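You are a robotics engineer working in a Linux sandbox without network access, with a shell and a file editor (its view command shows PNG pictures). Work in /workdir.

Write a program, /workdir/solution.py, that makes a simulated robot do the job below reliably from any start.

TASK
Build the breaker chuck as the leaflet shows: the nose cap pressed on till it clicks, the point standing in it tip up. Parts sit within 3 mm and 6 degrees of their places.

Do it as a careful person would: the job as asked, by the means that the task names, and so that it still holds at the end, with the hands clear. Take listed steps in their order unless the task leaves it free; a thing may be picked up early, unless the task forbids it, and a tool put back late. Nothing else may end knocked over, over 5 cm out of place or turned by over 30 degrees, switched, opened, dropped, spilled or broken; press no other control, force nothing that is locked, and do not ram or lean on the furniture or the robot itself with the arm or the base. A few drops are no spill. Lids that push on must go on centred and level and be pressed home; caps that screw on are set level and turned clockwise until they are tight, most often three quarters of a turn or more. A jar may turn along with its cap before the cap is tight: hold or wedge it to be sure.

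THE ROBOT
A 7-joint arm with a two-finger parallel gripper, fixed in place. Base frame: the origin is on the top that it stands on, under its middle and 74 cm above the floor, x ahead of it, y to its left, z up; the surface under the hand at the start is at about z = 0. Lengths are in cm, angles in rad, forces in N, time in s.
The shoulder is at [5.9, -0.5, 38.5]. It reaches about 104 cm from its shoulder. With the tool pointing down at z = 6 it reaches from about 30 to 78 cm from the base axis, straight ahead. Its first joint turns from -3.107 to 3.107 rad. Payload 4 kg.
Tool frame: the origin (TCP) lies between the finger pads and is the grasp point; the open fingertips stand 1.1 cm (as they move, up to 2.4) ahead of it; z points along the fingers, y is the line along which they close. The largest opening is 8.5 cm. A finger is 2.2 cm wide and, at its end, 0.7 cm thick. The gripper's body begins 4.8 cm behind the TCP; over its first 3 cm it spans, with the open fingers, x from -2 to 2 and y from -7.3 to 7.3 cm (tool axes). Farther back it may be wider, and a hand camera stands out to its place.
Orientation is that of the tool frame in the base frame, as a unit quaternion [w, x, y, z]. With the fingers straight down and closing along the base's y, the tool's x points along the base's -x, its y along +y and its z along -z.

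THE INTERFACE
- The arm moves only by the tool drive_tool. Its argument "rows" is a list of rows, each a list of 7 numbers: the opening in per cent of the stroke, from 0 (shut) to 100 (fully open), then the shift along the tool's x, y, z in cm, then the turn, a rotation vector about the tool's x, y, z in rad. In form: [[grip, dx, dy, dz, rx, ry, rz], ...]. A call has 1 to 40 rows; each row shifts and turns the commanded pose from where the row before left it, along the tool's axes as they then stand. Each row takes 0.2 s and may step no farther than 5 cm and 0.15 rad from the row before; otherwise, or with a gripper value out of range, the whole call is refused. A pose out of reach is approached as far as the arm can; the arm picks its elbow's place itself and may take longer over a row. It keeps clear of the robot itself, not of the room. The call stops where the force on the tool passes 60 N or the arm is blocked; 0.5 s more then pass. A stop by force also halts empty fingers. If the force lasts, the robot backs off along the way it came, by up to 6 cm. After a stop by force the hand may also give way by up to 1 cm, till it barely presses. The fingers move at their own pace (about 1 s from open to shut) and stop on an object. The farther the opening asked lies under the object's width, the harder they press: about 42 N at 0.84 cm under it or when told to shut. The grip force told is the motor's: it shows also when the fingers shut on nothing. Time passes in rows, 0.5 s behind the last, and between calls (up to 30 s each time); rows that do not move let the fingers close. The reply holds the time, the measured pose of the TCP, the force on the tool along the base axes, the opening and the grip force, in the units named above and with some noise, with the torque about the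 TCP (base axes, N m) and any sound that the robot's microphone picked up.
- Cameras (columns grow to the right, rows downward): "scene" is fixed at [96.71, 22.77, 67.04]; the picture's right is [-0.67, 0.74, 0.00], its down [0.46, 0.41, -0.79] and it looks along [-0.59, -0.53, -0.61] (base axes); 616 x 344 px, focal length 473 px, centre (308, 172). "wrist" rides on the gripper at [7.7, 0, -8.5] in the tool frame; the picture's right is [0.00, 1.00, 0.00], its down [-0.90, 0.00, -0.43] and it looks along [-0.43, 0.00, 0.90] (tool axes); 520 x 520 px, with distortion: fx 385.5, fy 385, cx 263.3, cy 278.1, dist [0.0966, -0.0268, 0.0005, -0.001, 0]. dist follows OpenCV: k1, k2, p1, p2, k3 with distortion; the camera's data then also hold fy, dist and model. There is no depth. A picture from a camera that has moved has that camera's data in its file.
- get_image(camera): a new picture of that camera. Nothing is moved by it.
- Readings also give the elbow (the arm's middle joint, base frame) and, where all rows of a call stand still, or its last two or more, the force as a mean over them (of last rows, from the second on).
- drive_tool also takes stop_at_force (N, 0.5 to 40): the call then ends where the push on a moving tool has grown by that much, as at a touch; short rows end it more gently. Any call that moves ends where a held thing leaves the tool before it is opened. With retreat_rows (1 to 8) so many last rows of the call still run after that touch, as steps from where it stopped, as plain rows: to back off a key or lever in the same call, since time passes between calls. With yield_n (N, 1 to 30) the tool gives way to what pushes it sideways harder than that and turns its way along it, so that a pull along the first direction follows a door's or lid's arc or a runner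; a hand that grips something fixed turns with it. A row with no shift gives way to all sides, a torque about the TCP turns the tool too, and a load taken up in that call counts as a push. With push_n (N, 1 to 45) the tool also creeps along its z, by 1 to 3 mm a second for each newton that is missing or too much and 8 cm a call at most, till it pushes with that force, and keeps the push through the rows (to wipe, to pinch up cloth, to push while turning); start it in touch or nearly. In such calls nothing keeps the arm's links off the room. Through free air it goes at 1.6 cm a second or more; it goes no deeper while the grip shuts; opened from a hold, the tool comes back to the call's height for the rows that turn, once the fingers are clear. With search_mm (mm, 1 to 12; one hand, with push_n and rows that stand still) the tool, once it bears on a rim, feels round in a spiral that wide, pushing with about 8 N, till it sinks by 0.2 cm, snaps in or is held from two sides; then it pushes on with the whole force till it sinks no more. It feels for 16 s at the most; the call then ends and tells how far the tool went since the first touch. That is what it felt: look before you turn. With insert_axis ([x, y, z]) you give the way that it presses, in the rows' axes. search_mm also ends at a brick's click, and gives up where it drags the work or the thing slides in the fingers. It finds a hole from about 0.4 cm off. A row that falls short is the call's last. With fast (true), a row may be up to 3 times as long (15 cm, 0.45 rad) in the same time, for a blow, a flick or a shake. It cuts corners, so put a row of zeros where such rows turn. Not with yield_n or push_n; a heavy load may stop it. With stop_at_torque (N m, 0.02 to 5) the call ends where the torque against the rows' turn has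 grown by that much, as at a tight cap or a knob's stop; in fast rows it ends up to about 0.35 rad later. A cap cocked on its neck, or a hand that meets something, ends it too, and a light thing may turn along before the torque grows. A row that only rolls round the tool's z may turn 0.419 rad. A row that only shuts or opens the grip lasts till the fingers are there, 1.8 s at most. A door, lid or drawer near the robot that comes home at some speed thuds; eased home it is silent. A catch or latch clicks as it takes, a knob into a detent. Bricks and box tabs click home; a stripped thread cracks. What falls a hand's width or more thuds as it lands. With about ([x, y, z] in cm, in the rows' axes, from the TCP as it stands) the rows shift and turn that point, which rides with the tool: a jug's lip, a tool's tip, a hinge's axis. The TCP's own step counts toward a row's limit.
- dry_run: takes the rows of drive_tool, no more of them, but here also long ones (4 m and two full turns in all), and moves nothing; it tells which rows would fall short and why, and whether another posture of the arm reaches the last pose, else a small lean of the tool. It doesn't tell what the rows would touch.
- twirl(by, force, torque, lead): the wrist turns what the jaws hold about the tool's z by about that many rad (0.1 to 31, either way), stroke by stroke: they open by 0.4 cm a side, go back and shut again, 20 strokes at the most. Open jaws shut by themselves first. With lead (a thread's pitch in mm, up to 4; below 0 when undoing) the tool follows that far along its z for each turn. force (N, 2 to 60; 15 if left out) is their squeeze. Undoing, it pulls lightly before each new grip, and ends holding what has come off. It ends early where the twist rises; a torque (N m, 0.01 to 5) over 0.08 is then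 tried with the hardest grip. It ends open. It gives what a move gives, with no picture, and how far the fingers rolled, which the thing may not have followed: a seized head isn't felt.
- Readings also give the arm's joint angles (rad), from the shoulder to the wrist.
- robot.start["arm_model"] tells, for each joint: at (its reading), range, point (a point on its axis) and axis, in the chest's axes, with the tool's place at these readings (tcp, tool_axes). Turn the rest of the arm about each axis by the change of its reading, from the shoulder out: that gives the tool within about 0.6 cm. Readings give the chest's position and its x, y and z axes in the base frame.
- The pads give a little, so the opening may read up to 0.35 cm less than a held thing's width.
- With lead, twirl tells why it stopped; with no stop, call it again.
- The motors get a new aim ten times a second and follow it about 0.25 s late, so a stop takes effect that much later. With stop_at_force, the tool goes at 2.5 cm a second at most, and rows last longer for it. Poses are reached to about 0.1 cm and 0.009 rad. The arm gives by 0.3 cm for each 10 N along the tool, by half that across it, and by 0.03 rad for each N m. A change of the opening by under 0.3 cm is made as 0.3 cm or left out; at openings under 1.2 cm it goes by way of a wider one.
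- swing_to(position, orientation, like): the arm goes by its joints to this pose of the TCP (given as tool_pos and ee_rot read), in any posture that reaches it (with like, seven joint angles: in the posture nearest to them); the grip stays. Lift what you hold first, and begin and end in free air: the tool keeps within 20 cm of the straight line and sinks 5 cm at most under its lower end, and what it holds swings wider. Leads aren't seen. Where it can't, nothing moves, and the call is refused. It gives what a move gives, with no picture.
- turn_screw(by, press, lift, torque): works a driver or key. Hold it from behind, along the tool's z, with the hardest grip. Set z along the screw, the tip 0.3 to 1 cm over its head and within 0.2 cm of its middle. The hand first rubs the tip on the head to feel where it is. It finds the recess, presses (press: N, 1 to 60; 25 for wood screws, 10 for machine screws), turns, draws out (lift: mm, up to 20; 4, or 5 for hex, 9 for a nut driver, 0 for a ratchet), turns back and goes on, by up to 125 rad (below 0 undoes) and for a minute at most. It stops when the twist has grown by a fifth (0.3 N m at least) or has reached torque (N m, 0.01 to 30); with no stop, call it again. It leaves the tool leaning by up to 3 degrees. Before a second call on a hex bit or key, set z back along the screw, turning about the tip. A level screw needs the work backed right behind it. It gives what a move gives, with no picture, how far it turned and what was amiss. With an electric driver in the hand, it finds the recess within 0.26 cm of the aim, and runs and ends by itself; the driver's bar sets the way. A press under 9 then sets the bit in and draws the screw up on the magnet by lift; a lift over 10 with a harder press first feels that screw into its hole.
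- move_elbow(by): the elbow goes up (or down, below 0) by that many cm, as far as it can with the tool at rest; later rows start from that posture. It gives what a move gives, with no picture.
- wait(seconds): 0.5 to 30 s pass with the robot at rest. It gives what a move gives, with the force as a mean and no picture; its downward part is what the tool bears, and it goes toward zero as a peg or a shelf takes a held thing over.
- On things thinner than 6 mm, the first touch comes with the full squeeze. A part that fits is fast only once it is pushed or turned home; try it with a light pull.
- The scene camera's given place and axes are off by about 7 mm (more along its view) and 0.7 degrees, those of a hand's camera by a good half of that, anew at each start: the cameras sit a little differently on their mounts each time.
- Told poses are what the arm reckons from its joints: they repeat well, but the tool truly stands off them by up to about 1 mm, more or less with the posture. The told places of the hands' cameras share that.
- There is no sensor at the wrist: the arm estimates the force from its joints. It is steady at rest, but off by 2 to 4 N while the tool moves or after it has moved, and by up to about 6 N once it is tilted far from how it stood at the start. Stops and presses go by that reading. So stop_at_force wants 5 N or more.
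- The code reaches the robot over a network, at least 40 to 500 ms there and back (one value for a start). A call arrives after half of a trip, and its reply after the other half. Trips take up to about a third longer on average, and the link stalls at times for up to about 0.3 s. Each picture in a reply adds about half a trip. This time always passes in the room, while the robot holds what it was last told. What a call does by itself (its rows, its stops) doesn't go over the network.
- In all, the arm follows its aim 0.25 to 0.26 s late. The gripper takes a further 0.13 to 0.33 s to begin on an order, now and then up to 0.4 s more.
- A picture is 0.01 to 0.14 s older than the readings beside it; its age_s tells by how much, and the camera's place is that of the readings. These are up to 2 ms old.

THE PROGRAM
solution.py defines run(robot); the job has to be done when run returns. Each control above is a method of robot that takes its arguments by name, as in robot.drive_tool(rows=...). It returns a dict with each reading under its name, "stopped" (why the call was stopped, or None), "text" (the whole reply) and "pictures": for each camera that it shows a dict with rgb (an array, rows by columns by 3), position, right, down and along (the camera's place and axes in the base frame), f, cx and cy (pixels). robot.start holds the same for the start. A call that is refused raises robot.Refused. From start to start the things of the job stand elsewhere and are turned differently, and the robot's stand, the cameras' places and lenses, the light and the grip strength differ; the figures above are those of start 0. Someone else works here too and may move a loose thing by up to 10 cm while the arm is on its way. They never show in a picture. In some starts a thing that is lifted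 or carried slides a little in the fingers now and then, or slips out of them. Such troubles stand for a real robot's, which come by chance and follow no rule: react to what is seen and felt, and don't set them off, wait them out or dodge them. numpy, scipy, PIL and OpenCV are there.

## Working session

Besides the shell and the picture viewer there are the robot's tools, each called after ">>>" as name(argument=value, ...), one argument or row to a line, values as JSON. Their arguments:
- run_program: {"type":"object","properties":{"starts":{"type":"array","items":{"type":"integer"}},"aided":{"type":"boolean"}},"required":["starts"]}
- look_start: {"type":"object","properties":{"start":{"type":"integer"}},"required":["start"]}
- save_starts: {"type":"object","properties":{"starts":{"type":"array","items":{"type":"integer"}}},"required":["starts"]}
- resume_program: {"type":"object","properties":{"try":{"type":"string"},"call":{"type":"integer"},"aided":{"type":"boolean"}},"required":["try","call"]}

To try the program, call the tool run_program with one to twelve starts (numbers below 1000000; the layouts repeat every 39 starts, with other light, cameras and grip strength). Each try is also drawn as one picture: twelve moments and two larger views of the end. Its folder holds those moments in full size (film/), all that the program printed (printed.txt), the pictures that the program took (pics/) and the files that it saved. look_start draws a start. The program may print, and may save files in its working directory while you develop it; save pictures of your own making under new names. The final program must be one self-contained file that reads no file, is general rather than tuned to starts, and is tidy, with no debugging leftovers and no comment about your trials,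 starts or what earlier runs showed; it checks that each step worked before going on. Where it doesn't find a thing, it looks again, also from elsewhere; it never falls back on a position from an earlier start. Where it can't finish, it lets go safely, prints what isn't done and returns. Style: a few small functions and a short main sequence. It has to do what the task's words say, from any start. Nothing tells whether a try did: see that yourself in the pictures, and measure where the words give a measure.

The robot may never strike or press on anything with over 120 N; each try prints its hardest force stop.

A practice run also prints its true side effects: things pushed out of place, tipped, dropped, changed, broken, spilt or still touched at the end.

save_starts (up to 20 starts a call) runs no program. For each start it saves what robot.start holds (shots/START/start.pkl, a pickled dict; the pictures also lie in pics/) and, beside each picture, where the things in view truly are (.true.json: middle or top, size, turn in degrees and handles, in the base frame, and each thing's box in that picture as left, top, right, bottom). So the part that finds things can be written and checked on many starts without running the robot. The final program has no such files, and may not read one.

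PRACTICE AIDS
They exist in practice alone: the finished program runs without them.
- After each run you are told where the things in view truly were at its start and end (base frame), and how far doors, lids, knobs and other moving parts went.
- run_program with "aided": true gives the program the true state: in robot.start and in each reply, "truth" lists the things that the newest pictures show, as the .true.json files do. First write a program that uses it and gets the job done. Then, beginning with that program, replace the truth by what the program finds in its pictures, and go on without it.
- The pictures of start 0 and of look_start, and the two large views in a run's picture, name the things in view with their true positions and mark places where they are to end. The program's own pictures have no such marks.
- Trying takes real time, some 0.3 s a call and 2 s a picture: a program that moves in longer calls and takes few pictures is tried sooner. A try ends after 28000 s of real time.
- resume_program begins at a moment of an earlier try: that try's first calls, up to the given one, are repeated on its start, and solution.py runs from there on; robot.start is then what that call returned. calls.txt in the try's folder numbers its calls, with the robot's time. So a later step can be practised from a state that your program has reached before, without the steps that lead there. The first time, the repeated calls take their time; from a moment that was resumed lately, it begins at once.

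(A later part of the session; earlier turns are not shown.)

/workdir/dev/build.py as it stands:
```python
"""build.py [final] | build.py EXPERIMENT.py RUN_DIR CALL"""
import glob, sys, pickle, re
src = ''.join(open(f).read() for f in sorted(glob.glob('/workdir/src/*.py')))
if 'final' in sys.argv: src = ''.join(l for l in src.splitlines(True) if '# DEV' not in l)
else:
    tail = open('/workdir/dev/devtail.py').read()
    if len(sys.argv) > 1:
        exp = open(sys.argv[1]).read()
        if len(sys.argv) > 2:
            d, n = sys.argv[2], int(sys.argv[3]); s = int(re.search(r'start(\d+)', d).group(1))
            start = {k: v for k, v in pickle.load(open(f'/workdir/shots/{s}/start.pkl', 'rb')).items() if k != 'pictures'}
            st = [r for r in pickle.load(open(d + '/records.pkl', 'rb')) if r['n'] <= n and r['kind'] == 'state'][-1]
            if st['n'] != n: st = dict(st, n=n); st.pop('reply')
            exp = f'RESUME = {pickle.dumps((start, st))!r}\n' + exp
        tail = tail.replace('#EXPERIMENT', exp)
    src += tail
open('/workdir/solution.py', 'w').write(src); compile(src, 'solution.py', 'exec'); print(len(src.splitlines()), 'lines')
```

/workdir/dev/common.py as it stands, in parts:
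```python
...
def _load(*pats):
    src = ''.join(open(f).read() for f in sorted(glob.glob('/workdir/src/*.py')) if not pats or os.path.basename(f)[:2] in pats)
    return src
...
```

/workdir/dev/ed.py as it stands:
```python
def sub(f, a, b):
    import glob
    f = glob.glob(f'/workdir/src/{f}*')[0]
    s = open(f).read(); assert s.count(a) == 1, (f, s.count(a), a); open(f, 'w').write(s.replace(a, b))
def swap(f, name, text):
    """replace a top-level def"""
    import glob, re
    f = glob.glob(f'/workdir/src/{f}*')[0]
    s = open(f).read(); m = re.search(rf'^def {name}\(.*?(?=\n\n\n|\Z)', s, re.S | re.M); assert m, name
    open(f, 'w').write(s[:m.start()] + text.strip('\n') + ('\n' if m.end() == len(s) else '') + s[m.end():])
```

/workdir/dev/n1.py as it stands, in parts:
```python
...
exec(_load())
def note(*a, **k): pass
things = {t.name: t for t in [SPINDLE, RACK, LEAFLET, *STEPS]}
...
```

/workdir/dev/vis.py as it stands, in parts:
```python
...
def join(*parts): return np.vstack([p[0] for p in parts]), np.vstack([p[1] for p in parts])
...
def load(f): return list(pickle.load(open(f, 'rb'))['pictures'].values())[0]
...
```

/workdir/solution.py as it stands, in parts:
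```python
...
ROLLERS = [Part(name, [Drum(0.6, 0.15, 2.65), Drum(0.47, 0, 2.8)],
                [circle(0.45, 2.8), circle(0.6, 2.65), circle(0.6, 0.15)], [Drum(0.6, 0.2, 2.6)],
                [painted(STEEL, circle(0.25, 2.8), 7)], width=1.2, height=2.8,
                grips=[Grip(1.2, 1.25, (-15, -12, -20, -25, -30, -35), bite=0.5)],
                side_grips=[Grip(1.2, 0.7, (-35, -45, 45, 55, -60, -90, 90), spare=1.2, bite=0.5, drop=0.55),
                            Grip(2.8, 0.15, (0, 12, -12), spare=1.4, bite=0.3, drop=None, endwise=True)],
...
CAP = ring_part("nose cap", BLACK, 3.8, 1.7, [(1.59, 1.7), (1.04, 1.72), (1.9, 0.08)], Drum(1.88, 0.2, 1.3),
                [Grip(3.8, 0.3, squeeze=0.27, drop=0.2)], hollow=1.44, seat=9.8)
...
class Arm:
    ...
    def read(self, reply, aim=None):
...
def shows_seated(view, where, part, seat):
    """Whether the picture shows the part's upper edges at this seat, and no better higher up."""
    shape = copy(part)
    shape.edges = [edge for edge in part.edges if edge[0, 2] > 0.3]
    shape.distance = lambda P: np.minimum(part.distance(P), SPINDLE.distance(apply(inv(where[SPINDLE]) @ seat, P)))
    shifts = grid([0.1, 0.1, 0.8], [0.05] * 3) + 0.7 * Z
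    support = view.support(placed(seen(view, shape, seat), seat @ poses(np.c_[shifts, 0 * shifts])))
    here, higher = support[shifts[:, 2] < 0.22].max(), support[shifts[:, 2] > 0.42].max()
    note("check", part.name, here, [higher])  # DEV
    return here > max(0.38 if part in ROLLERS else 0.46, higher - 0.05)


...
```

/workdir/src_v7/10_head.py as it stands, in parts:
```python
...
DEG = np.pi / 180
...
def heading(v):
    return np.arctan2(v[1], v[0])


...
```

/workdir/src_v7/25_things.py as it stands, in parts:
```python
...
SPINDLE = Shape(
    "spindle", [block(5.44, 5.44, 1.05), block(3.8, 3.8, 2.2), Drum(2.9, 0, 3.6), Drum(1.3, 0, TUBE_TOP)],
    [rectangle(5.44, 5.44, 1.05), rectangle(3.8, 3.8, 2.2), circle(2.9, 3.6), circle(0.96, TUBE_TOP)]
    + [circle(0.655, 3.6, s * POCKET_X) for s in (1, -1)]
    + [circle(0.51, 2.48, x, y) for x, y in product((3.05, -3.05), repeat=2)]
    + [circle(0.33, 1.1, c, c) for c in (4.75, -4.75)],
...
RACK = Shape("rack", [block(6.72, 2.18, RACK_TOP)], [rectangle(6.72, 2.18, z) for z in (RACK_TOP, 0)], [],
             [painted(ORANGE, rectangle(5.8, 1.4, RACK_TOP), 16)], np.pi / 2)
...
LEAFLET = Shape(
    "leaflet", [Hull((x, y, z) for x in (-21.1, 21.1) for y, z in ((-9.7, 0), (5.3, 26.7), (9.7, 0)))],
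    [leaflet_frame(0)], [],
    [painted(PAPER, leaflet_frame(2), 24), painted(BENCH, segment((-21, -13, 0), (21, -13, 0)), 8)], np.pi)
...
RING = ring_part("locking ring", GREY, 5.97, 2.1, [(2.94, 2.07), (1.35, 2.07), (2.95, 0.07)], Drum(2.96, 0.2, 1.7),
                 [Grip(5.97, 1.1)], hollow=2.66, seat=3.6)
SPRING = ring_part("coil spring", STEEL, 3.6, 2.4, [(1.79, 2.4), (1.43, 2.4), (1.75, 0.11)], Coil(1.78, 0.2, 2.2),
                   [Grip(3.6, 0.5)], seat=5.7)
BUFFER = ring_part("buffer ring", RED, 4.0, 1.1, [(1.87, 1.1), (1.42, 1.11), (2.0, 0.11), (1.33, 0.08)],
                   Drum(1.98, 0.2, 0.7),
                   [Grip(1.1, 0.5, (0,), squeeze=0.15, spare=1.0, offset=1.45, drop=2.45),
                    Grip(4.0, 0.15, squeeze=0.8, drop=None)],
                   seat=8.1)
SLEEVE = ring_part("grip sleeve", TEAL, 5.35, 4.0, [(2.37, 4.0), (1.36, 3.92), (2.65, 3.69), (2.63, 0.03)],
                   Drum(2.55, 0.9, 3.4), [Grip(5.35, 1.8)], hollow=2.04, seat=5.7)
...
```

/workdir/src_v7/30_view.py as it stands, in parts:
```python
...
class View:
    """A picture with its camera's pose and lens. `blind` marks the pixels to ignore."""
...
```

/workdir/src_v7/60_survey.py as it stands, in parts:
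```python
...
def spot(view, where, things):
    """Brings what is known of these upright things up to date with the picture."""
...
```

```bash
cd /workdir && cat > dev/n2.py <<'E'
import glob, re, numpy as np, collections
np.set_printoptions(precision=3, suppress=True, linewidth=200)
num = lambda s: np.array([float(x) for x in s.split()])
rows = collections.defaultdict(list)
for f in sorted(glob.glob('runs/02[5-7]*/log.txt') + glob.glob('runs/038*/log.txt') + glob.glob('runs/04*/log.txt')):
    part = None; seq = []; pushed = False
    for l in open(f):
        m = re.match(r'\[\d+\] plan (.*?) \[', l)
        if m: part = m.group(1); seq = []; pushed = False; slid = False
        m = re.match(r'\[\d+\] in hand \[(.*?)\] (\S+)', l)
        if m and not pushed: seq.append(np.r_[num(m.group(1)), float(m.group(2))]); slid |= 'SLID' in l
        m = re.match(r'\[\d+\] line up \[(.*?)\] spindle \[(.*?)\]', l)
        if m and not pushed: sp = num(m.group(2))
        m = re.match(r'\[\d+\] push \[(.*?)\] \[(.*?)\] \S+ (\w+)', l)
        if m and not pushed:
            pushed = True
            if len(seq) == 3 and not slid: rows[part.replace('first ', '').replace('second ', '')].append((f[5:18], np.array(seq), num(m.group(1)), num(m.group(2)), m.group(3), sp))
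for p, R in rows.items():
    S = np.array([r[1] for r in R]); tot = S.sum(1)
    print(p, len(R), 'first', S[:, 0].mean(0), S[:, 0].std(0), 'later', S[:, 1:].sum(1).mean(0), S[:, 1:].sum(1).std(0))
    for r in R:
        if r[2][2] > 0.3 or np.abs(r[1][1:, :2].sum(0)).max() > 0.06: print('    ', r[0], 'first', r[1][0], 'later', r[1][1:].sum(0), 'spindle', r[5][:2], 'push', r[2], r[3], r[4])
E
python dev/n2.py
```

```text
locking roller 97 first [-0.016  0.005 -0.003 -0.066] [0.069 0.027 0.032 0.057] later [-0.009  0.    -0.004 -0.078] [0.022 0.01  0.01  0.1  ]
     025_start82/l first [-0.16  0.02 -0.04  0.01] later [-0.02 -0.02 -0.02 -0.07] spindle [ 0.18 -0.08] push [-0.03  0.03  1.04] [-1.   1.5  1. ] False
     026_start60/l first [ 0.05 -0.02  0.07  0.02] later [-0.02 -0.01  0.01  0.07] spindle [0.   0.04] push [-0.06  0.01  0.92] [0.2 1.3 1.3] False
     040_start178/ first [ 0.01  0.01 -0.   -0.13] later [-0.07 -0.01 -0.01 -0.23] spindle [0.01 0.02] push [0.04 0.01 0.05] [-0.9  1.8  2.3] True
     040_start179/ first [-0.11  0.02 -0.02 -0.08] later [-0.13  0.02 -0.03 -0.11] spindle [-0.1  -0.03] push [ 0.09 -0.01  0.06] [-2.6 -1.3  2.7] True
     040_start184/ first [ 0.07  0.   -0.    0.01] later [-0.13  0.   -0.04 -0.18] spindle [ 0.01 -0.02] push [ 0.   -0.    0.03] [ 0.4 -0.9  0.6] True
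     040_start189/ first [ 0.09 -0.01 -0.   -0.1 ] later [-0.01 -0.01  0.01  0.  ] spindle [-0.02 -0.02] push [-0.06 -0.04  0.92] [-0.8  4.1  3.7] False
locking ring 42 first [-0.049  0.007 -0.022  0.071] [0.052 0.03  0.027 0.174] later [-0.006  0.    -0.016  0.022] [0.051 0.008 0.036 0.296]
     025_start40/l first [-0.12  0.04 -0.04 -0.12] later [ 0.01  0.   -0.03  0.02] spindle [0.04 0.11] push [-0.04 -0.02  3.82] [ 0.4 -2.2 -3.3] False
     025_start44/l first [-0.03  0.02 -0.03  0.04] later [ 0.01 -0.01 -0.03 -0.17] spindle [0.05 0.15] push [ 0.01 -0.06  5.07] [-0.3 -1.7  0.2] False
     025_start45/l first [-0.08  0.06 -0.05  0.05] later [ 0.   -0.02 -0.05 -0.17] spindle [-0.01 -0.06] push [-0.02  0.06  4.52] [ 0.6  3.5 -0.7] False
     025_start51/l first [-0.08 -0.02 -0.   -0.05] later [-0.01 -0.01  0.   -0.26] spindle [0.   0.15] push [0.01 0.04 0.93] [ 0.1 -2.6 -1.2] False
     025_start53/l first [ 0.02  0.02 -0.04  0.24] later [ 0.01  0.   -0.01  0.18] spindle [0.13 0.02] push [-0.07 -0.02  5.34] [-0.8 -0.2 -1.1] False
     025_start53/l first [-0.03  0.01 -0.01  0.02] later [ 0.    0.01 -0.01 -0.04] spindle [0.14 0.02] push [-0.04 -0.05  5.36] [-0.5  0.8 -0.9] False
     026_start58/l first [-0.11 -0.06 -0.04 -0.03] later [ 0.09  0.01 -0.01  0.75] spindle [0.06 0.05] push [-0.02  0.05  0.19] [-0.2  1.   1.2] False
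     026_start59/l first [-0.    0.05 -0.04  0.3 ] later [ 0.    0.   -0.01 -0.02] spindle [-0.02  0.05] push [-0.02 -0.1   1.92] [-0.6 -3.6  0.2] False
     026_start61/l first [-0.09 -0.06  0.02 -0.29] later [-0.01  0.    0.03 -0.26] spindle [0.01 0.08] push [-0.1   0.01  0.56] [ 2.6 -0.6 -0.2] False
     026_start68/l first [-0.04  0.01  0.   -0.05] later [ 0.    0.   -0.01 -0.26] spindle [-0.05  0.  ] push [0.01 0.02 2.49] [ 0.7 -2.2 -2.1] False
     026_start71/l first [-0.01 -0.01 -0.02  0.  ] later [ 0.    0.   -0.01 -0.1 ] spindle [0.04 0.04] push [-0.03 -0.04  1.09] [ 3.2 -1.6 -2.3] False
     027_start74/l first [-0.13  0.01  0.01  0.22] later [-0.06  0.02  0.08 -0.39] spindle [0.05 0.06] push [-0.05  0.06  0.08] [0. 1. 1.] False
     027_start76/l first [ 0.04 -0.   -0.01  0.03] later [-0.28  0.   -0.06  0.33] spindle [-0.07  0.04] push [0.11 0.07 0.15] [-0.1 -1.3  2.6] True
     040_start189/ first [-0.01 -0.02 -0.03  0.16] later [ 0.05  0.   -0.03  0.71] spindle [-0.04  0.01] push [-0.05 -0.04  5.39] [ 1.6  3.  -0.4] False
     040_start190/ first [0.09 0.06 0.   0.68] later [-0.08  0.01 -0.02  1.19] spindle [0.01 0.06] push [0.06 0.   0.89] [ 3.1  3.7 -1.4] False
coil spring 46 first [-0.05   0.004 -0.005  0.012] [0.044 0.03  0.02  0.132] later [0.002 0.001 0.003 0.161] [0.02  0.012 0.015 0.186]
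     025_start53/l first [-0.03  0.02  0.    0.04] later [-0.01  0.02  0.02  0.09] spindle [0.11 0.14] push [0.03 0.09 5.21] [-1.8  0.4  0.1] False
     026_start71/l first [-0.07 -0.02  0.03 -0.04] later [-0.07  0.02 -0.04  0.65] spindle [ 0.04 -0.06] push [0.05 0.05 0.18] [-1.5 -0.9  1.4] False
     027_start75/l first [ 0.01  0.01 -0.   -0.01] later [ 0.09 -0.01 -0.04  0.12] spindle [0.06 0.01] push [-0.07  0.04  0.17] [ 0.6 -2.8  1.4] False
buffer ring 48 first [ 0.093  0.057  0.004 -0.501] [0.05  0.038 0.014 1.017] later [0.053 0.009 0.003 0.662] [0.085 0.023 0.011 1.605]
     025_start47/l first [ 0.16 -0.    0.09 -3.09] later [ 0.03 -0.01  0.    2.32] spindle [-0.06  0.  ] push [-0.03 -0.05  0.32] [ 0.6 -0.8  0. ] False
     025_start53/l first [ 0.16  0.04  0.01 -0.62] later [0.   0.01 0.   0.63] spindle [0.03 0.03] push [ 0.03 -0.03  0.37] [-0.5  0.4  0.6] False
     026_start58/l first [ 0.1   0.01  0.   -1.61] later [ 0.02 -0.02  0.    0.34] spindle [-0.05  0.03] push [ 0.06 -0.02  0.31] [-1.5  1.   1.1] False
     026_start64/l first [ 0.06  0.08 -0.   -1.01] later [0.1  0.09 0.   5.38] spindle [-0.04 -0.07] push [ 0.01 -0.02  0.08] [-0.3 -0.8  3.2] True
     038_start162/ first [ 0.07  0.07  0.   -1.32] later [ 0.22  0.    0.02 -0.47] spindle [-0.08 -0.01] push [-0.01  0.   -0.03] [-0.5 -0.6  0.1] True
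     040_start177/ first [ 0.12  0.05  0.01 -0.04] later [0.26 0.03 0.02 0.34] spindle [ 0.08 -0.01] push [ 0.02  0.01 -0.09] [ 0.  -0.5  2.3] True
     040_start178/ first [ 0.1   0.1  -0.    1.53] later [0.15 0.01 0.   0.34] spindle [-0.03 -0.09] push [-0.03  0.01 -0.04] [-2.9 -0.3  0.5] True
     040_start179/ first [ 0.09  0.11 -0.    0.19] later [0.18 0.03 0.   0.72] spindle [-0.06 -0.09] push [ 0.01 -0.01 -0.12] [-2.  -0.1  0.7] True
     040_start182/ first [ 0.09  0.09 -0.01 -0.09] later [0.19 0.   0.   0.08] spindle [-0.02 -0.12] push [ 0.    0.04 -0.06] [-3.3  0.1  0.9] True
     040_start183/ first [0.15 0.03 0.01 0.13] later [ 0.28  0.02  0.02 -0.89] spindle [-0.06 -0.07] push [ 0.02 -0.01 -0.06] [-0.1 -0.6  0.5] True
     040_start184/ first [ 0.09  0.04  0.   -0.83] later [0.24 0.   0.01 0.28] spindle [ 0.01 -0.11] push [-0.02  0.05  0.06] [-0.7  0.7  0.9] True
     040_start186/ first [0.09 0.09 0.   0.59] later [ 0.12  0.    0.01 -0.34] spindle [ 0.1  -0.02] push [-0.   -0.02 -0.1 ] [ 0.6 -0.1  3.9] True
     040_start187/ first [ 0.09  0.04  0.   -0.  ] later [0.18 0.01 0.   0.26] spindle [-0.04 -0.11] push [-0.04  0.01 -0.05] [-0.2  1.7  1.2] True
     040_start188/ first [-0.06 -0.01 -0.   -2.59] later [-0.01 -0.07  0.    2.07] spindle [ 0.01 -0.01] push [-0.05  0.01  0.  ] [ 1.7 -0.7  2.3] True
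     040_start189/ first [ 0.14  0.01  0.01 -1.35] later [ 0.25 -0.01  0.02 -7.04] spindle [-0.02 -0.06] push [-0.05 -0.01  0.11] [-1.6  1.6  5.5] True
     040_start190/ first [ 0.06  0.12 -0.01 -0.16] later [ 0.11  0.01 -0.01 -0.01] spindle [0.04 0.03] push [ 0.01 -0.   -0.03] [-0.5 -0.4  2.9] True
grip sleeve 44 first [-0.034  0.003 -0.018 -0.127] [0.042 0.032 0.027 0.216] later [ 0.007  0.    -0.016 -0.04 ] [0.011 0.005 0.013 0.336]
     025_start45/l first [-0.04  0.05 -0.02  0.09] later [ 0.02  0.   -0.03 -0.06] spindle [-0.02 -0.05] push [0.03 0.06 3.06] [ 0.4  1.9 -1.5] False
     026_start55/l first [-0.1  -0.02 -0.04 -0.3 ] later [ 0.01 -0.01 -0.02 -0.21] spindle [-0.06  0.04] push [0.04 0.06 1.38] [-0.7 -0.2  0.3] False
     026_start56/l first [ 0.03 -0.02 -0.01 -0.23] later [ 0.02  0.   -0.02 -0.06] spindle [-0.05 -0.06] push [0.06 0.02 3.26] [ 1.1 -1.6 -0.5] False
     026_start60/l first [-0.   -0.04 -0.04 -0.12] later [ 0.01  0.   -0.02  0.08] spindle [ 0.03 -0.02] push [-0.03  0.01  3.14] [0.4 2.3 0.8] False
     027_start75/l first [-0.01  0.   -0.   -0.35] later [ 0.01  0.   -0.01 -0.19] spindle [-0.01  0.04] push [0.1  0.05 0.44] [-0.5 -2.1  2. ] False
     027_start80/l first [-0.06 -0.01 -0.02 -0.2 ] later [ 0.01  0.   -0.02 -0.29] spindle [-0.01 -0.07] push [0.08 0.04 3.15] [ 0.6 -0.8 -1.2] False
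     040_start186/ first [-0.06 -0.01 -0.01 -0.09] later [ 0.01  0.01 -0.05  0.04] spindle [ 0.03 -0.01] push [0.01 0.03 3.03] [-0.2  0.9  0.2] False
     040_start190/ first [-0.    0.07 -0.04 -0.27] later [ 0.01  0.   -0.03 -0.36] spindle [-0.02 -0.03] push [0.03 0.04 3.13] [0.4 0.5 0. ] False
nose cap 45 first [-0.034  0.005 -0.017  0.061] [0.062 0.033 0.008 0.124] later [ 0.009  0.001 -0.019  0.228] [0.016 0.008 0.013 0.168]
     025_start45/l first [ 0.    0.06 -0.02  0.11] later [ 0.01 -0.02 -0.02  0.11] spindle [-0.03 -0.06] push [-0.04  0.02  0.58] [-0.6  0.3  0.9] False
     040_start183/ first [-0.17 -0.04 -0.02 -0.08] later [ 0.01  0.   -0.01  0.  ] spindle [0.07 0.03] push [0.03 0.01 0.63] [-0.4 -0.9 -1.2] False
point 39 first [ 0.019  0.003 -0.004 -0.106] [0.048 0.034 0.008 0.241] later [ 0.009 -0.002 -0.011  0.185] [0.027 0.006 0.013 0.244]
     027_start102/ first [ 0.01 -0.   -0.01 -0.09] later [-0.11 -0.01 -0.04 -0.46] spindle [-0.04 -0.01] push [ 0.16 -0.02  0.22] [-1.4 -0.2  2.7] True
     040_start183/ first [-0.03 -0.03 -0.01 -0.42] later [-0.02 -0.01 -0.03 -0.32] spindle [ 0.02 -0.03] push [-0.01  0.03  5.14] [-0.3  0.2 -3.7] False
```

```bash
cd /workdir && python - <<'E'
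exec(open('/workdir/dev/ed.py').read())
sub('70', "    return here > max(0.38 if part in ROLLERS else 0.46, higher - 0.05)\n", "    # the bare end of the tube has edges much like the cap's\n    return here > max(0.47 if part is CAP else 0.4, higher - 0.05)\n")
E
python dev/build.py final && awk 'length>120' solution.py | wc -l && grep -n "note(\|record(\|truth\|lean(\|open(\|DEV" solution.py; grep -n "#" solution.py | grep -v -- "# ----" | cut -c1-170; cp solution.py final_v6.py; cp -r src src_v8
```

```text
1470 lines
0
112:    taper: float = 0.0      # loss of radius for each cm of height
170:    yaw_span: float = 0.0       # half the turn about the vertical after which it looks the same
191:# Colours are log(red/green), log(blue/green) and log(brightness), all relative to the bench.
231:    width: float                # between the finger pads
232:    low: float                  # how far over its foot the fingertips end
233:    tilts: tuple = (12, 0, 24, 36, 44, 52, 60, -12, -24, -36)      # of the tool in degrees, the best first
234:    squeeze: float = 1.0        # how far under the width the fingers are told to shut
235:    spare: float = 2.0          # how far over the width they open
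236:    offset: float = 0.0         # of the TCP from the part's axis, along the line of closing
237:    bite: float = 2.0           # how far past the axis the pads may reach
238:    drop: float | None = 0.0    # how far over its seat it is let go; None if the grip only serves to carry
239:    endwise: bool = False       # the pads are on its ends; `low` is then told as if it lay on its side
251:    grips: list                 # for when it stands, the best first
252:    side_grips: list            # for when it lies
253:    seat: float                 # height of its foot when it is in place
254:    entry: float = TUBE_TOP     # height of the rim that its foot has to pass
255:    two_way: bool = False       # both ends are alike
256:    in_rack: tuple = ()         # the place of its foot in the rack
260:        # how it may rest on the bench, and how else it may come to rest: on or in the rack, or leaning
374:        self.steel = np.minimum(warm, (0.65 - warmth) / 0.2).clip(0, 1)     # 0 on the bench and on the rack
653:CAMERA = pose([7.68, 0, -8.48], -0.4443 * Y) @ pose(turn=np.pi / 2 * Z)     # in the tool's frame
892:SURE, LIKELY = 0.58, 0.45       # merits of a find
893:WORKSPACE = np.array([40, 10]), 70      # middle and radius of a disc that covers the bench before the robot
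1061:            # the scene camera errs for all things much as it does for the spindle
1079:ABOVE = 8.0     # height from which the hand looks at a part before it takes it
1151:                cost += 25      # a ring that leans is better put down flat before it is taken by its wall
1189:        # the search leaves out the part's own seat, so that is the next place to look
1263:        # the finger in its bore centres the ring, and that finger's tip limits how far down it can be brought
1295:        # the bench strips off a ring that clings to the finger in its bore
1313:        # this picture and the survey count alike
1370:    # the bare end of the tube has edges much like the cap's
```

>>> run_program(
  starts=[192,193,194,195,196,197,198,199,200,201,202,203],
)

```text
start 192: the program ran to its end; ended at 428 s after 229 calls; force stops 0; side effects: none; picture: runs/041_start192/film.png
truly, at the start (base frame, cm): locking roller middle [30.3, 25.6, 3.4], turned 9.0 degrees; locking roller middle [34.5, 26.3, 3.4], turned 9.0 degrees; locking ring middle [62.8, 19.6, 1.1], turned -25.0 degrees; coil spring middle [41.1, 35.4, 1.2], turned 1.0 degrees; buffer ring middle [46.8, 14.0, 0.6], turned 19.0 degrees; grip sleeve middle [73.3, 24.0, 2.0], turned -50.0 degrees; short breaker point middle [25.8, 24.9, 8.4], turned 9.0 degrees; rubber nose cap middle [25.5, 34.6, 0.9], turned 37.0 degrees; chuck leaflet middle [50.1, 52.1, 13.3], turned -8.0 degrees
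truly, at the end (base frame, cm): locking ring middle [49.5, 24.7, 4.7], turned 18.0 degrees; grip sleeve middle [49.5, 24.6, 7.7], turned -26.0 degrees; short breaker point middle [49.5, 24.6, 14.0], turned -83.0 degrees; rubber nose cap middle [49.5, 24.6, 10.7], turned -42.0 degrees
The chuck is built.

start 193: the program ran to its end; ended at 449 s after 232 calls; force stops 0; side effects: none; picture: runs/041_start193/film.png
truly, at the start (base frame, cm): locking roller middle [35.3, 35.6, 3.4], turned 9.0 degrees; locking roller middle [39.5, 36.3, 3.4], turned 9.0 degrees; locking ring middle [71.0, 39.7, 1.1], turned -176.0 degrees; coil spring middle [75.0, 23.4, 1.2], turned 170.0 degrees; buffer ring middle [66.9, 28.6, 0.6], turned -128.0 degrees; grip sleeve middle [85.0, 39.7, 2.0], turned -60.0 degrees; short breaker point middle [30.8, 34.9, 8.4], turned 9.0 degrees; rubber nose cap middle [35.0, 42.1, 0.9], turned -153.0 degrees; circuit board middle [-10.4, 38.5, 0.7], turned 12.0 degrees
truly, at the end (base frame, cm): locking ring middle [54.5, 34.6, 4.7], turned 178.0 degrees; grip sleeve middle [54.6, 34.5, 7.7], turned 53.0 degrees; short breaker point middle [54.5, 34.6, 14.0], turned 38.0 degrees; rubber nose cap middle [54.5, 34.6, 10.7], turned -129.0 degrees
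The chuck is built.

start 194: the program ran to its end; ended at 456 s after 242 calls; force stops 0; side effects: none; picture: runs/041_start194/film.png
truly, at the start (base frame, cm): locking roller middle [25.3, 20.6, 3.4], turned 9.0 degrees; locking roller middle [29.5, 21.3, 3.4], turned 9.0 degrees; locking ring middle [57.8, 32.4, 1.1], turned -147.0 degrees; coil spring middle [62.6, 11.9, 1.2], turned -53.0 degrees; buffer ring middle [68.0, 25.2, 0.6], turned 66.0 degrees; grip sleeve middle [45.8, 32.4, 2.0], turned -22.0 degrees; short breaker point middle [20.8, 19.9, 8.4], turned 9.0 degrees; rubber nose cap middle [35.8, 32.0, 0.9], turned -108.0 degrees; chuck leaflet middle [39.5, 51.1, 13.3], turned 9.0 degrees
truly, at the end (base frame, cm): locking ring middle [44.6, 19.5, 4.7], turned 131.0 degrees; grip sleeve middle [44.5, 19.7, 7.7], turned 2.0 degrees; short breaker point middle [44.5, 19.6, 14.0], turned -66.0 degrees; rubber nose cap middle [44.5, 19.6, 10.7], turned -130.0 degrees; chuck leaflet middle [39.5, 51.1, 13.3], turned 9.0 degrees
Trying again: the coil spring isn't between the fingers.
The chuck is built.

start 195: the program ran to its end; ended at 518 s after 265 calls; force stops 0; side effects: none; picture: runs/041_start195/film.png
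truly, at the start (base frame, cm): locking roller middle [69.7, -20.6, 3.4], turned -171.0 degrees; locking roller middle [65.5, -21.3, 3.4], turned -171.0 degrees; locking ring middle [48.7, -32.3, 1.1], turned -19.0 degrees; coil spring middle [18.8, -28.6, 1.2], turned -153.0 degrees; buffer ring middle [28.9, -37.9, 0.6], turned -36.0 degrees; grip sleeve middle [27.1, -14.5, 2.0], turned -75.0 degrees; short breaker point middle [74.2, -19.9, 8.4], turned -171.0 degrees; rubber nose cap middle [29.3, -28.2, 0.9], turned -6.0 degrees; chuck leaflet middle [55.5, -51.1, 13.3], turned -171.0 degrees
truly, at the end (base frame, cm): locking ring middle [50.5, -19.6, 4.7], turned 0.0 degrees; grip sleeve middle [50.4, -19.5, 7.7], turned -70.0 degrees; short breaker point middle [50.5, -19.6, 14.0], turned -170.0 degrees; rubber nose cap middle [50.5, -19.6, 10.7], turned 74.0 degrees
Trying again: the coil spring slipped in the fingers.
The chuck is built.

start 196: the program ran to its end; ended at 424 s after 227 calls; force stops 0; side effects: none; picture: runs/041_start196/film.png
truly, at the start (base frame, cm): locking roller middle [25.3, 30.6, 3.4], turned 9.0 degrees; locking roller middle [29.5, 31.3, 3.4], turned 9.0 degrees; locking ring middle [36.6, 13.0, 1.1], turned -38.0 degrees; coil spring middle [69.7, 33.9, 1.2], turned -152.0 degrees; buffer ring middle [69.7, 26.7, 0.6], turned 113.0 degrees; grip sleeve middle [58.0, 32.4, 2.0], turned -114.0 degrees; short breaker point middle [20.8, 29.9, 8.4], turned 9.0 degrees; rubber nose cap middle [27.0, 37.7, 0.9], turned 9.0 degrees; chuck leaflet middle [34.6, 57.3, 13.3], turned 14.0 degrees
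truly, at the end (base frame, cm): locking ring middle [44.5, 29.7, 4.7], turned -59.0 degrees; grip sleeve middle [44.6, 29.7, 7.7], turned -76.0 degrees; short breaker point middle [44.5, 29.6, 14.0], turned -66.0 degrees; rubber nose cap middle [44.5, 29.6, 10.7], turned -1.0 degrees
The chuck is built.

start 197: the program ran to its end; ended at 519 s after 283 calls; force stops 0; side effects: none; picture: runs/041_start197/film.png
truly, at the start (base frame, cm): locking roller middle [25.3, 35.6, 3.4], turned 9.0 degrees; locking roller middle [29.5, 36.3, 3.4], turned 9.0 degrees; locking ring middle [53.7, 42.7, 1.1], turned 55.0 degrees; coil spring middle [41.1, 47.7, 1.2], turned -110.0 degrees; buffer ring middle [31.3, 18.8, 0.6], turned 144.0 degrees; grip sleeve middle [57.9, 23.2, 2.0], turned 80.0 degrees; short breaker point middle [20.8, 34.9, 8.4], turned 9.0 degrees; rubber nose cap middle [63.2, 36.8, 0.9], turned 131.0 degrees
truly, at the end (base frame, cm): locking ring middle [44.5, 34.7, 4.7], turned 17.0 degrees; grip sleeve middle [44.5, 34.6, 7.7], turned 106.0 degrees; short breaker point middle [44.5, 34.6, 14.0], turned 38.0 degrees; rubber nose cap middle [44.5, 34.6, 10.7], turned 124.0 degrees
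Trying again: the locking ring doesn't go in.
The chuck is built.

start 198: the program ran to its end; ended at 499 s after 245 calls; force stops 0; side effects: none; picture: runs/041_start198/film.png
truly, at the start (base frame, cm): locking roller middle [35.3, 35.6, 3.4], turned 9.0 degrees; locking roller middle [39.5, 36.3, 3.4], turned 9.0 degrees; locking ring middle [67.3, 34.9, 1.1], turned -68.0 degrees; coil spring middle [76.5, 33.4, 1.2], turned -7.0 degrees; buffer ring middle [58.1, 45.3, 0.6], turned 127.0 degrees; grip sleeve middle [82.7, 45.4, 2.0], turned -116.0 degrees; short breaker point middle [30.8, 34.9, 8.4], turned 9.0 degrees; rubber nose cap middle [23.9, 38.4, 0.9], turned 180.0 degrees
truly, at the end (base frame, cm): locking ring middle [54.6, 34.6, 4.7], turned -74.0 degrees; grip sleeve middle [54.4, 34.5, 7.7], turned -134.0 degrees; short breaker point middle [54.5, 34.5, 14.0], turned 39.0 degrees; rubber nose cap middle [54.5, 34.6, 10.7], turned -126.0 degrees
Trying again: the grip sleeve slipped in the fingers.
The chuck is built.

start 199: the program ran to its end; ended at 458 s after 240 calls; force stops 0; side effects: none; picture: runs/041_start199/film.png
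truly, at the start (base frame, cm): locking roller middle [36.0, 7.3, 3.4], turned -36.0 degrees; locking roller middle [39.4, 4.8, 3.4], turned -36.0 degrees; locking ring middle [77.2, -26.2, 1.1], turned 35.0 degrees; coil spring middle [63.9, -4.3, 1.2], turned 151.0 degrees; buffer ring middle [39.7, -19.9, 0.6], turned 159.0 degrees; grip sleeve middle [54.5, 5.1, 2.0], turned 127.0 degrees; short breaker point middle [32.3, 10.0, 8.4], turned -36.0 degrees; rubber nose cap middle [33.4, -2.9, 0.9], turned 5.0 degrees
truly, at the end (base frame, cm): locking ring middle [48.9, -6.9, 4.7], turned 156.0 degrees; grip sleeve middle [48.9, -7.0, 7.7], turned 122.0 degrees; short breaker point middle [48.8, -7.0, 14.0], turned -111.0 degrees; rubber nose cap middle [48.9, -7.0, 10.7], turned 0.0 degrees; chuck leaflet middle [69.2, 16.1, 13.3], turned -42.0 degrees
Trying again: the locking ring isn't between the fingers.
The chuck is built.

start 200: the program ran to its end; ended at 442 s after 238 calls; force stops 0; side effects: none; picture: runs/041_start200/film.png
truly, at the start (base frame, cm): locking roller middle [40.3, 30.6, 3.4], turned 9.0 degrees; locking roller middle [44.5, 31.3, 3.4], turned 9.0 degrees; locking ring middle [52.7, 39.9, 1.1], turned -30.0 degrees; coil spring middle [52.4, 19.8, 1.2], turned 119.0 degrees; buffer ring middle [63.7, 40.5, 0.6], turned 156.0 degrees; grip sleeve middle [70.2, 13.6, 2.0], turned -154.0 degrees; short breaker point middle [35.8, 29.9, 8.4], turned 9.0 degrees; rubber nose cap middle [43.1, 38.0, 0.9], turned 21.0 degrees
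truly, at the end (base frame, cm): locking ring middle [59.5, 29.7, 4.7], turned -36.0 degrees; grip sleeve middle [59.5, 29.6, 7.7], turned -128.0 degrees; short breaker point middle [59.5, 29.6, 14.0], turned 39.0 degrees; rubber nose cap middle [59.5, 29.6, 10.7], turned 44.0 degrees
The chuck is built.

start 201: the program ran to its end; ended at 491 s after 251 calls; force stops 0; side effects: none; picture: runs/041_start201/film.png
truly, at the start (base frame, cm): locking roller middle [69.7, -20.6, 3.4], turned -171.0 degrees; locking roller middle [65.5, -21.3, 3.4], turned -171.0 degrees; locking ring middle [43.3, -31.9, 1.1], turned -3.0 degrees; coil spring middle [45.8, -9.6, 1.2], turned 141.0 degrees; buffer ring middle [22.5, -41.0, 0.6], turned -57.0 degrees; grip sleeve middle [25.1, -24.7, 2.0], turned -76.0 degrees; short breaker point middle [74.2, -19.9, 8.4], turned -171.0 degrees; rubber nose cap middle [86.5, -11.9, 0.9], turned 5.0 degrees
truly, at the end (base frame, cm): locking ring middle [50.5, -19.6, 4.7], turned 5.0 degrees; grip sleeve middle [50.5, -19.7, 7.7], turned 7.0 degrees; short breaker point middle [50.5, -19.6, 14.0], turned -171.0 degrees; rubber nose cap middle [50.5, -19.6, 10.7], turned -106.0 degrees
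Trying again: the coil spring isn't between the fingers.
The chuck is built.

start 202: the program ran to its end; ended at 626 s after 291 calls; force stops 0; side effects: none; picture: runs/041_start202/film.png
truly, at the start (base frame, cm): locking roller middle [56.8, 41.8, 3.4], turned -126.0 degrees; locking roller middle [54.3, 38.4, 3.4], turned -126.0 degrees; locking ring middle [47.0, 16.9, 1.1], turned -122.0 degrees; coil spring middle [36.5, 2.8, 1.2], turned -84.0 degrees; buffer ring middle [55.7, 27.2, 0.6], turned 129.0 degrees; grip sleeve middle [26.1, 29.5, 2.0], turned 90.0 degrees; short breaker point middle [59.5, 45.5, 8.4], turned -126.0 degrees; rubber nose cap middle [48.0, 46.8, 0.9], turned -69.0 degrees; chuck leaflet middle [64.2, 7.8, 13.3], turned -129.0 degrees
truly, at the end (base frame, cm): locking ring middle [42.4, 28.9, 4.7], turned -97.0 degrees; grip sleeve middle [42.5, 29.0, 7.7], turned 51.0 degrees; short breaker point middle [42.5, 28.9, 14.0], turned -128.0 degrees; rubber nose cap middle [42.5, 28.9, 10.7], turned -75.0 degrees
Trying again: the coil spring isn't between the fingers.
Trying again: the grip sleeve slipped in the fingers.
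The chuck is built.

start 203: the program ran to its end; ended at 340 s after 193 calls; force stops 0; side effects: ch buffer is still touched; picture: runs/041_start203/film.png
truly, at the start (base frame, cm): locking ring middle [63.3, -7.5, 1.1], turned 93.0 degrees; coil spring middle [54.0, -15.2, 1.2], turned -111.0 degrees; buffer ring middle [70.7, -13.3, 0.6], turned -28.0 degrees; grip sleeve middle [45.0, -11.3, 2.0], turned -16.0 degrees; short breaker point middle [32.3, 17.1, 8.4], turned -36.0 degrees; rubber nose cap middle [38.6, 0.7, 0.9], turned 123.0 degrees
truly, at the end (base frame, cm): locking ring middle [48.9, 0.0, 4.7], turned 87.0 degrees; coil spring middle [48.9, 0.1, 6.9], turned -58.0 degrees; buffer ring middle [70.7, -13.3, 15.4], turned -28.0 degrees; grip sleeve middle [45.0, -11.3, 2.0], turned -16.0 degrees; short breaker point middle [32.3, 17.1, 8.4], turned -36.0 degrees; rubber nose cap middle [38.6, 0.7, 0.9], turned 123.0 degrees; chuck leaflet middle [58.4, 27.3, 13.3], turned -49.0 degrees
Trying again: the locking ring isn't between the fingers.
Trying again: there is no free way.
Trying again: there is no free way.
Trying again: there is no free way.
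Trying again: there is no free way.
Trying again: there is no free way.
Trying again: there is no free way.
Trying again: there is no free way.
Trying again: there is no free way.
Trying again: there is no free way.
Stopped: there is no free way. Not done: buffer ring, grip sleeve, nose cap, point.
Trying again: there is no free way.
Trying again: there is no free way.
Trying again: there is no free way.
Trying again: there is no free way.
Trying again: there is no free way.
Trying again: there is no free way.
Trying again: there is no free way.
Trying again: there is no free way.
Trying again: there is no free way.
```

```bash
cd /workdir && python dev/build.py && python - <<'E'
import json,glob
for f in sorted(glob.glob('/workdir/runs/041_start203/pics/*.json')):
    n=int(f.split('/')[-1][:3])
    if n>100 or n<32:
        j=json.load(open(f)); print(n,f[-10:-5],[round(v,1) for v in j['position']],[round(v,2) for v in j['along']])
E
```

```text
1556 lines
0 scene [43.2, -86.6, 102.8] [0.0, 0.71, -0.7]
0 wrist [44.1, -16.3, 37.6] [0.43, 0.0, -0.9]
5 wrist [48.9, -1.2, 55.0] [-0.01, 0.0, -1.0]
8 wrist [45.6, 24.0, 41.5] [-0.25, -0.25, -0.94]
10 wrist [53.9, -0.0, 31.5] [-0.18, 0.0, -0.98]
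14 wrist [45.6, -12.3, 25.6] [0.13, 0.49, -0.86]
18 wrist [63.2, -0.1, 20.7] [-0.65, 0.0, -0.76]
22 wrist [45.6, 12.2, 25.6] [0.13, -0.49, -0.86]
25 wrist [-3.4, 38.4, 63.0] [0.01, -0.0, -1.0]
30 wrist [49.5, 8.1, 20.1] [-0.61, 0.24, -0.76]
103 wrist [52.0, 0.8, 23.1] [0.25, -0.44, -0.86]
110 wrist [58.4, -19.3, 24.9] [-0.0, 0.35, -0.94]
114 wrist [58.4, -16.0, 21.1] [-0.0, 0.23, -0.97]
118 wrist [58.4, -15.9, 13.1] [-0.0, 0.23, -0.97]
123 wrist [58.3, -15.9, 21.1] [-0.0, 0.23, -0.97]
126 wrist [48.1, -5.3, 28.4] [0.02, 0.23, -0.97]
128 wrist [48.1, -5.3, 24.9] [0.02, 0.23, -0.97]
140 wrist [58.3, 16.6, 20.3] [-0.39, -0.67, -0.63]
144 wrist [58.7, -12.2, 20.9] [-0.2, -0.12, -0.97]
149 wrist [58.6, -12.4, 12.9] [-0.2, -0.12, -0.97]
153 wrist [58.6, -12.4, 20.9] [-0.2, -0.12, -0.97]
156 wrist [49.4, 5.5, 28.0] [-0.02, -0.23, -0.97]
158 wrist [49.3, 5.6, 24.4] [-0.03, -0.24, -0.97]
167 wrist [59.1, 18.1, 24.0] [-0.38, -0.67, -0.64]
174 wrist [69.1, -10.8, 21.7] [0.22, -0.39, -0.9]
178 wrist [69.3, -10.9, 13.8] [0.22, -0.39, -0.9]
183 wrist [69.2, -11.0, 21.7] [0.23, -0.38, -0.9]
185 wrist [69.2, -10.9, 21.7] [0.22, -0.38, -0.9]
188 wrist [69.2, -10.9, 28.6] [0.22, -0.38, -0.9]
190 wrist [69.2, -10.9, 28.6] [0.22, -0.38, -0.9]
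192 wrist [69.2, -10.9, 28.6] [0.22, -0.38, -0.9]
194 wrist [69.2, -10.9, 28.6] [0.22, -0.38, -0.9]
196 wrist [69.2, -10.9, 28.6] [0.22, -0.38, -0.9]
198 wrist [69.2, -10.9, 28.6] [0.22, -0.38, -0.9]
201 wrist [69.2, -10.9, 28.6] [0.22, -0.38, -0.9]
203 wrist [69.2, -10.9, 28.6] [0.22, -0.38, -0.9]
205 wrist [69.2, -10.9, 28.6] [0.22, -0.38, -0.9]
207 wrist [69.2, -10.9, 28.6] [0.22, -0.38, -0.9]
209 wrist [69.2, -10.9, 28.6] [0.22, -0.38, -0.9]
211 wrist [69.2, -10.9, 28.6] [0.22, -0.38, -0.9]
213 wrist [69.2, -10.9, 28.6] [0.22, -0.38, -0.9]
215 wrist [69.2, -10.9, 28.6] [0.22, -0.38, -0.9]
217 wrist [69.2, -10.9, 28.6] [0.22, -0.38, -0.9]
219 wrist [69.2, -10.9, 28.6] [0.22, -0.38, -0.9]
221 wrist [69.2, -10.9, 28.6] [0.22, -0.38, -0.9]
224 wrist [69.2, -10.9, 28.6] [0.22, -0.38, -0.9]
226 wrist [69.2, -10.9, 28.6] [0.22, -0.38, -0.9]
```

View /workdir/runs/041_start203/film.png

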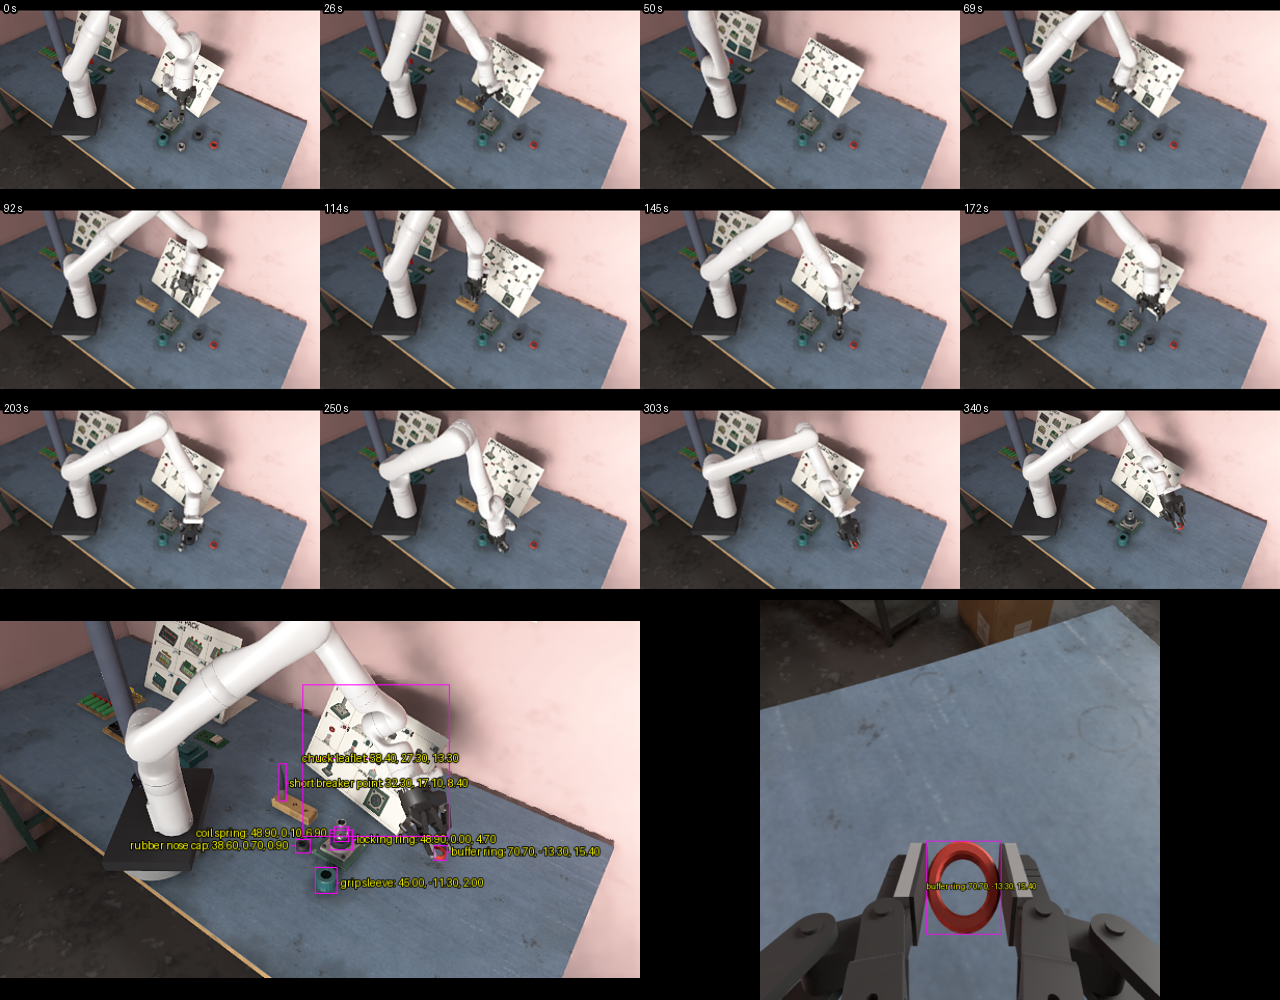

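```bash
cd /workdir && ls shots | sort -n | tr '\n' ' '; cat > dev/n3.py <<'E'
from common import *
exec(_load())
def note(*a, **k): print(*[np.round(x,2) if not isinstance(x,str) else x for x in a])
d='runs/041_start203/pics/'
def V(n):
    j=json.load(open(d+n+'.json')); j['rgb']=cv2.imread(d+n+'.png')[:,:,::-1].copy(); return View(j)
v=V('000_scene'); where={}
spot(v, where, [SPINDLE,RACK,LEAFLET,BUFFER,SLEEVE,SPRING,RING,CAP])
print({k.name:(T[:3,3].round(1), round(heading(T[:3,0])/DEG)) for k,T in where.items()})
E
sed -i 's/^def note/def lean(T): return 0\ndef note/' dev/n3.py; python dev/n3.py
python - <<'E'
import json,glob,numpy as np
D=[]
for s in range(39):
    T={}
    for f in glob.glob(f'/workdir/shots/{s}/pics/*.true.json'):
        j=json.load(open(f)); j=j if isinstance(j,list) else j.get('things',j)
        for t in j: T[t['name']]=t
    if s==0: print(T.keys(), T.get('chuck leaflet'))
E
```

```text
0 1 2 3 4 5 6 7 8 9 10 11 12 13 14 15 16 17 18 19 20 21 22 23 24 25 26 27 28 29 30 31 32 33 34 35 36 37 38 81 spot spindle 0.6 [48.64 -1.16  0.  ] 0.0
refresh spindle 0.75
spot rack 0.85 [35.94 13.42  0.  ] 0.0
refresh rack 0.85
spot leaflet 0.71 [ 2.64 36.49 -0.  ] 0.0
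refresh leaflet 0.71
spot buffer ring 0.15 [99.33 17.85 -0.  ] 0.0
refresh buffer ring 0.15
spot grip sleeve 0.14 [96.48 12.36  0.  ] 0.0
refresh grip sleeve 0.14
spot coil spring 0.25 [97.39 13.93  0.  ] 0.0
refresh coil spring 0.25
spot locking ring 0.28 [97.89 14.73  0.  ] 0.0
refresh locking ring 0.28
spot nose cap 0.26 [98.94 16.93 -0.  ] 0.0
refresh nose cap 0.26
{'spindle': (array([48.6, -1.2,  0. ]), -37), 'rack': (array([35.9, 13.4,  0. ]), -37), 'leaflet': (array([ 2.6, 36.5, -0. ]), -96)}
dict_keys(['locking roller', 'locking ring', 'coil spring', 'buffer ring', 'grip sleeve', 'short breaker point', 'rubber nose cap', 'chuck leaflet']) {'name': 'chuck leaflet', 'centre': [55.5, -51.1, 13.3], 'size': [42.0, 19.3, 26.5], 'yaw': -171.0, 'tilt': 0, 'foot_top_z': [0.0, 26.5], 'box': [41, 42, 274, 272]}
```

```bash
cd /workdir && cat dev/lay.py | head -30; python - <<'E'
import json,glob,numpy as np
for s in range(39):
    T={}; sc=None
    for f in glob.glob(f'/workdir/shots/{s}/pics/*.true.json'):
        j=json.load(open(f)); j=j if isinstance(j,list) else j.get('things',j)
        for t in j: T[t['name']]=t
    sc=json.load(open(f'/workdir/shots/{s}/pics/000_scene.json'))['position']
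    p=T.get('short breaker point'); l=T.get('chuck leaflet')
    if p and l:
        a=np.radians(p['yaw']); R=np.array([[np.cos(a),np.sin(a)],[-np.sin(a),np.cos(a)]])
        sp=np.array(p['centre'][:2])+R.T@[23.37,-4.0]
        print(s,(R@(np.array(l['centre'][:2])-sp)).round(1), round(np.linalg.norm(np.array(l['centre'][:2])-sp),1), l['yaw']-p['yaw'], end=' | ')
E
```

```text
import json, numpy as np, pickle
def truth(i):
    out = {}
    for c in ('scene','wrist'):
        T = json.load(open(f'/workdir/shots/{i}/pics/000_{c}.true.json'))['things']
        for t in T:
            out[(t['name'], tuple(t['centre']))] = t
    return list(out.values())
if __name__ == '__main__':
  for i in range(39):
    T = truth(i); s = pickle.load(open(f'/workdir/shots/{i}/start.pkl','rb'))
    g = lambda n: [t for t in T if n in t['name']]
    f = lambda n: ' '.join('(%4.0f,%4.0f)' % tuple(t['centre'][:2]) for t in g(n)) or '    none   '
    lf = g('chuck leaflet'); pt = g('point')
    print(f'{i:2d} tool', np.round(s['tool_pos']).astype(int), 'cam', np.round(s['pictures']['scene']['position']).astype(int), 'leaf', f('chuck leaflet'), lf[0]['yaw'] if lf else '', 'pt', f('point'), pt[0]['yaw'] if pt else '', 'ring', f('locking ring'), 'spr', f('coil spring'), 'buf', f('buffer'), 'slv', f('grip sleeve'), 'cap', f('nose cap'), len(g('locking roller')), len(T))
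0 [-0.  31.9] 31.9 0.0 | 1 [-5.5 28.9] 29.4 5.0 | 3 [-6.5 30.1] 30.8 -7.0 | 4 [ 2.9 30.6] 30.8 -6.0 | 5 [-4.2 26.8] 27.1 -10.0 | 7 [ 4.4 30. ] 30.3 -3.0 | 10 [-3.  31.9] 32.0 -2.0 | 11 [-0.9 27.4] 27.4 -12.0 | 16 [-0.8 29.7] 29.7 2.0 | 18 [-2.5 25. ] 25.1 -9.0 | 19 [ 3.9 29.6] 29.9 1.0 | 21 [-5.4 31.2] 31.7 -4.0 | 22 [-8.  29.4] 30.5 0.0 | 25 [-4.4 28.3] 28.6 16.0 | 26 [ 0.5 31.5] 31.5 -1.0 | 34 [-0.8 29.4] 29.4 -9.0 | 35 [ 4.6 31.2] 31.5 0.0 | 36 [ 4.9 27.1] 27.5 -17.0 | 37 [ 3.7 27.1] 27.3 9.0 | 38 [-0.  31.9] 31.9 0.0 | 
```

```bash
cd /workdir && python - <<'E'
import glob,re,numpy as np
A=[];B=[];C=[]
for f in sorted(glob.glob('runs/02[5-7]*/log.txt')+glob.glob('runs/038*/log.txt')+glob.glob('runs/040*/log.txt')):
    L=open(f).read().splitlines()
    i=[k for k,l in enumerate(L) if 'mount' in l][0]
    sp=[l for l in L[:i] if 'refresh spindle' in l or 'spot spindle' in l]
    lf=[l for l in L[:i+8] if 'refresh leaflet' in l or 'spot leaflet' in l]
    g=lambda ls:' '.join(re.match(r'\[(\d+)\] (\w)\w+ \w+ (\S+)',l).expand(r'\1\2:\3') for l in ls)
    print(f[5:17].ljust(13), g(sp).ljust(30), g(lf))
E
```

```text
025_start40/  0s:0.53 5r:0.8                 0s:0.76
025_start44/  0s:0.67 5r:0.76                0s:0.63
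025_start45/  0s:0.55 4r:0.78                0s:0.89
025_start46/  0s:0.59 4r:0.8                 0s:0.81
025_start47/  0s:0.63 4r:0.75                0s:0.95
025_start48/  0s:0.59 4r:0.79                0s:0.89
025_start49/  0s:0.62 4r:0.73                0s:0.71
025_start50/  0s:0.54 5r:0.72                0s:0.74
025_start51/  0s:0.63 5r:0.76                0s:0.86
025_start52/  0s:0.66 3r:0.79                0s:0.86
025_start53/  0s:0.54 5r:0.68                0s:0.78
025_start82/  0s:0.56 5r:0.78                0s:0.76
026_start54/  0s:0.54 4r:0.78                0s:0.81
026_start55/  0s:0.58 4r:0.78                0s:0.92
026_start56/  0s:0.67 4r:0.78                0s:0.75Traceback (most recent call last):
  File "<stdin>", line 5, in <module>
IndexError: list index out of range
```

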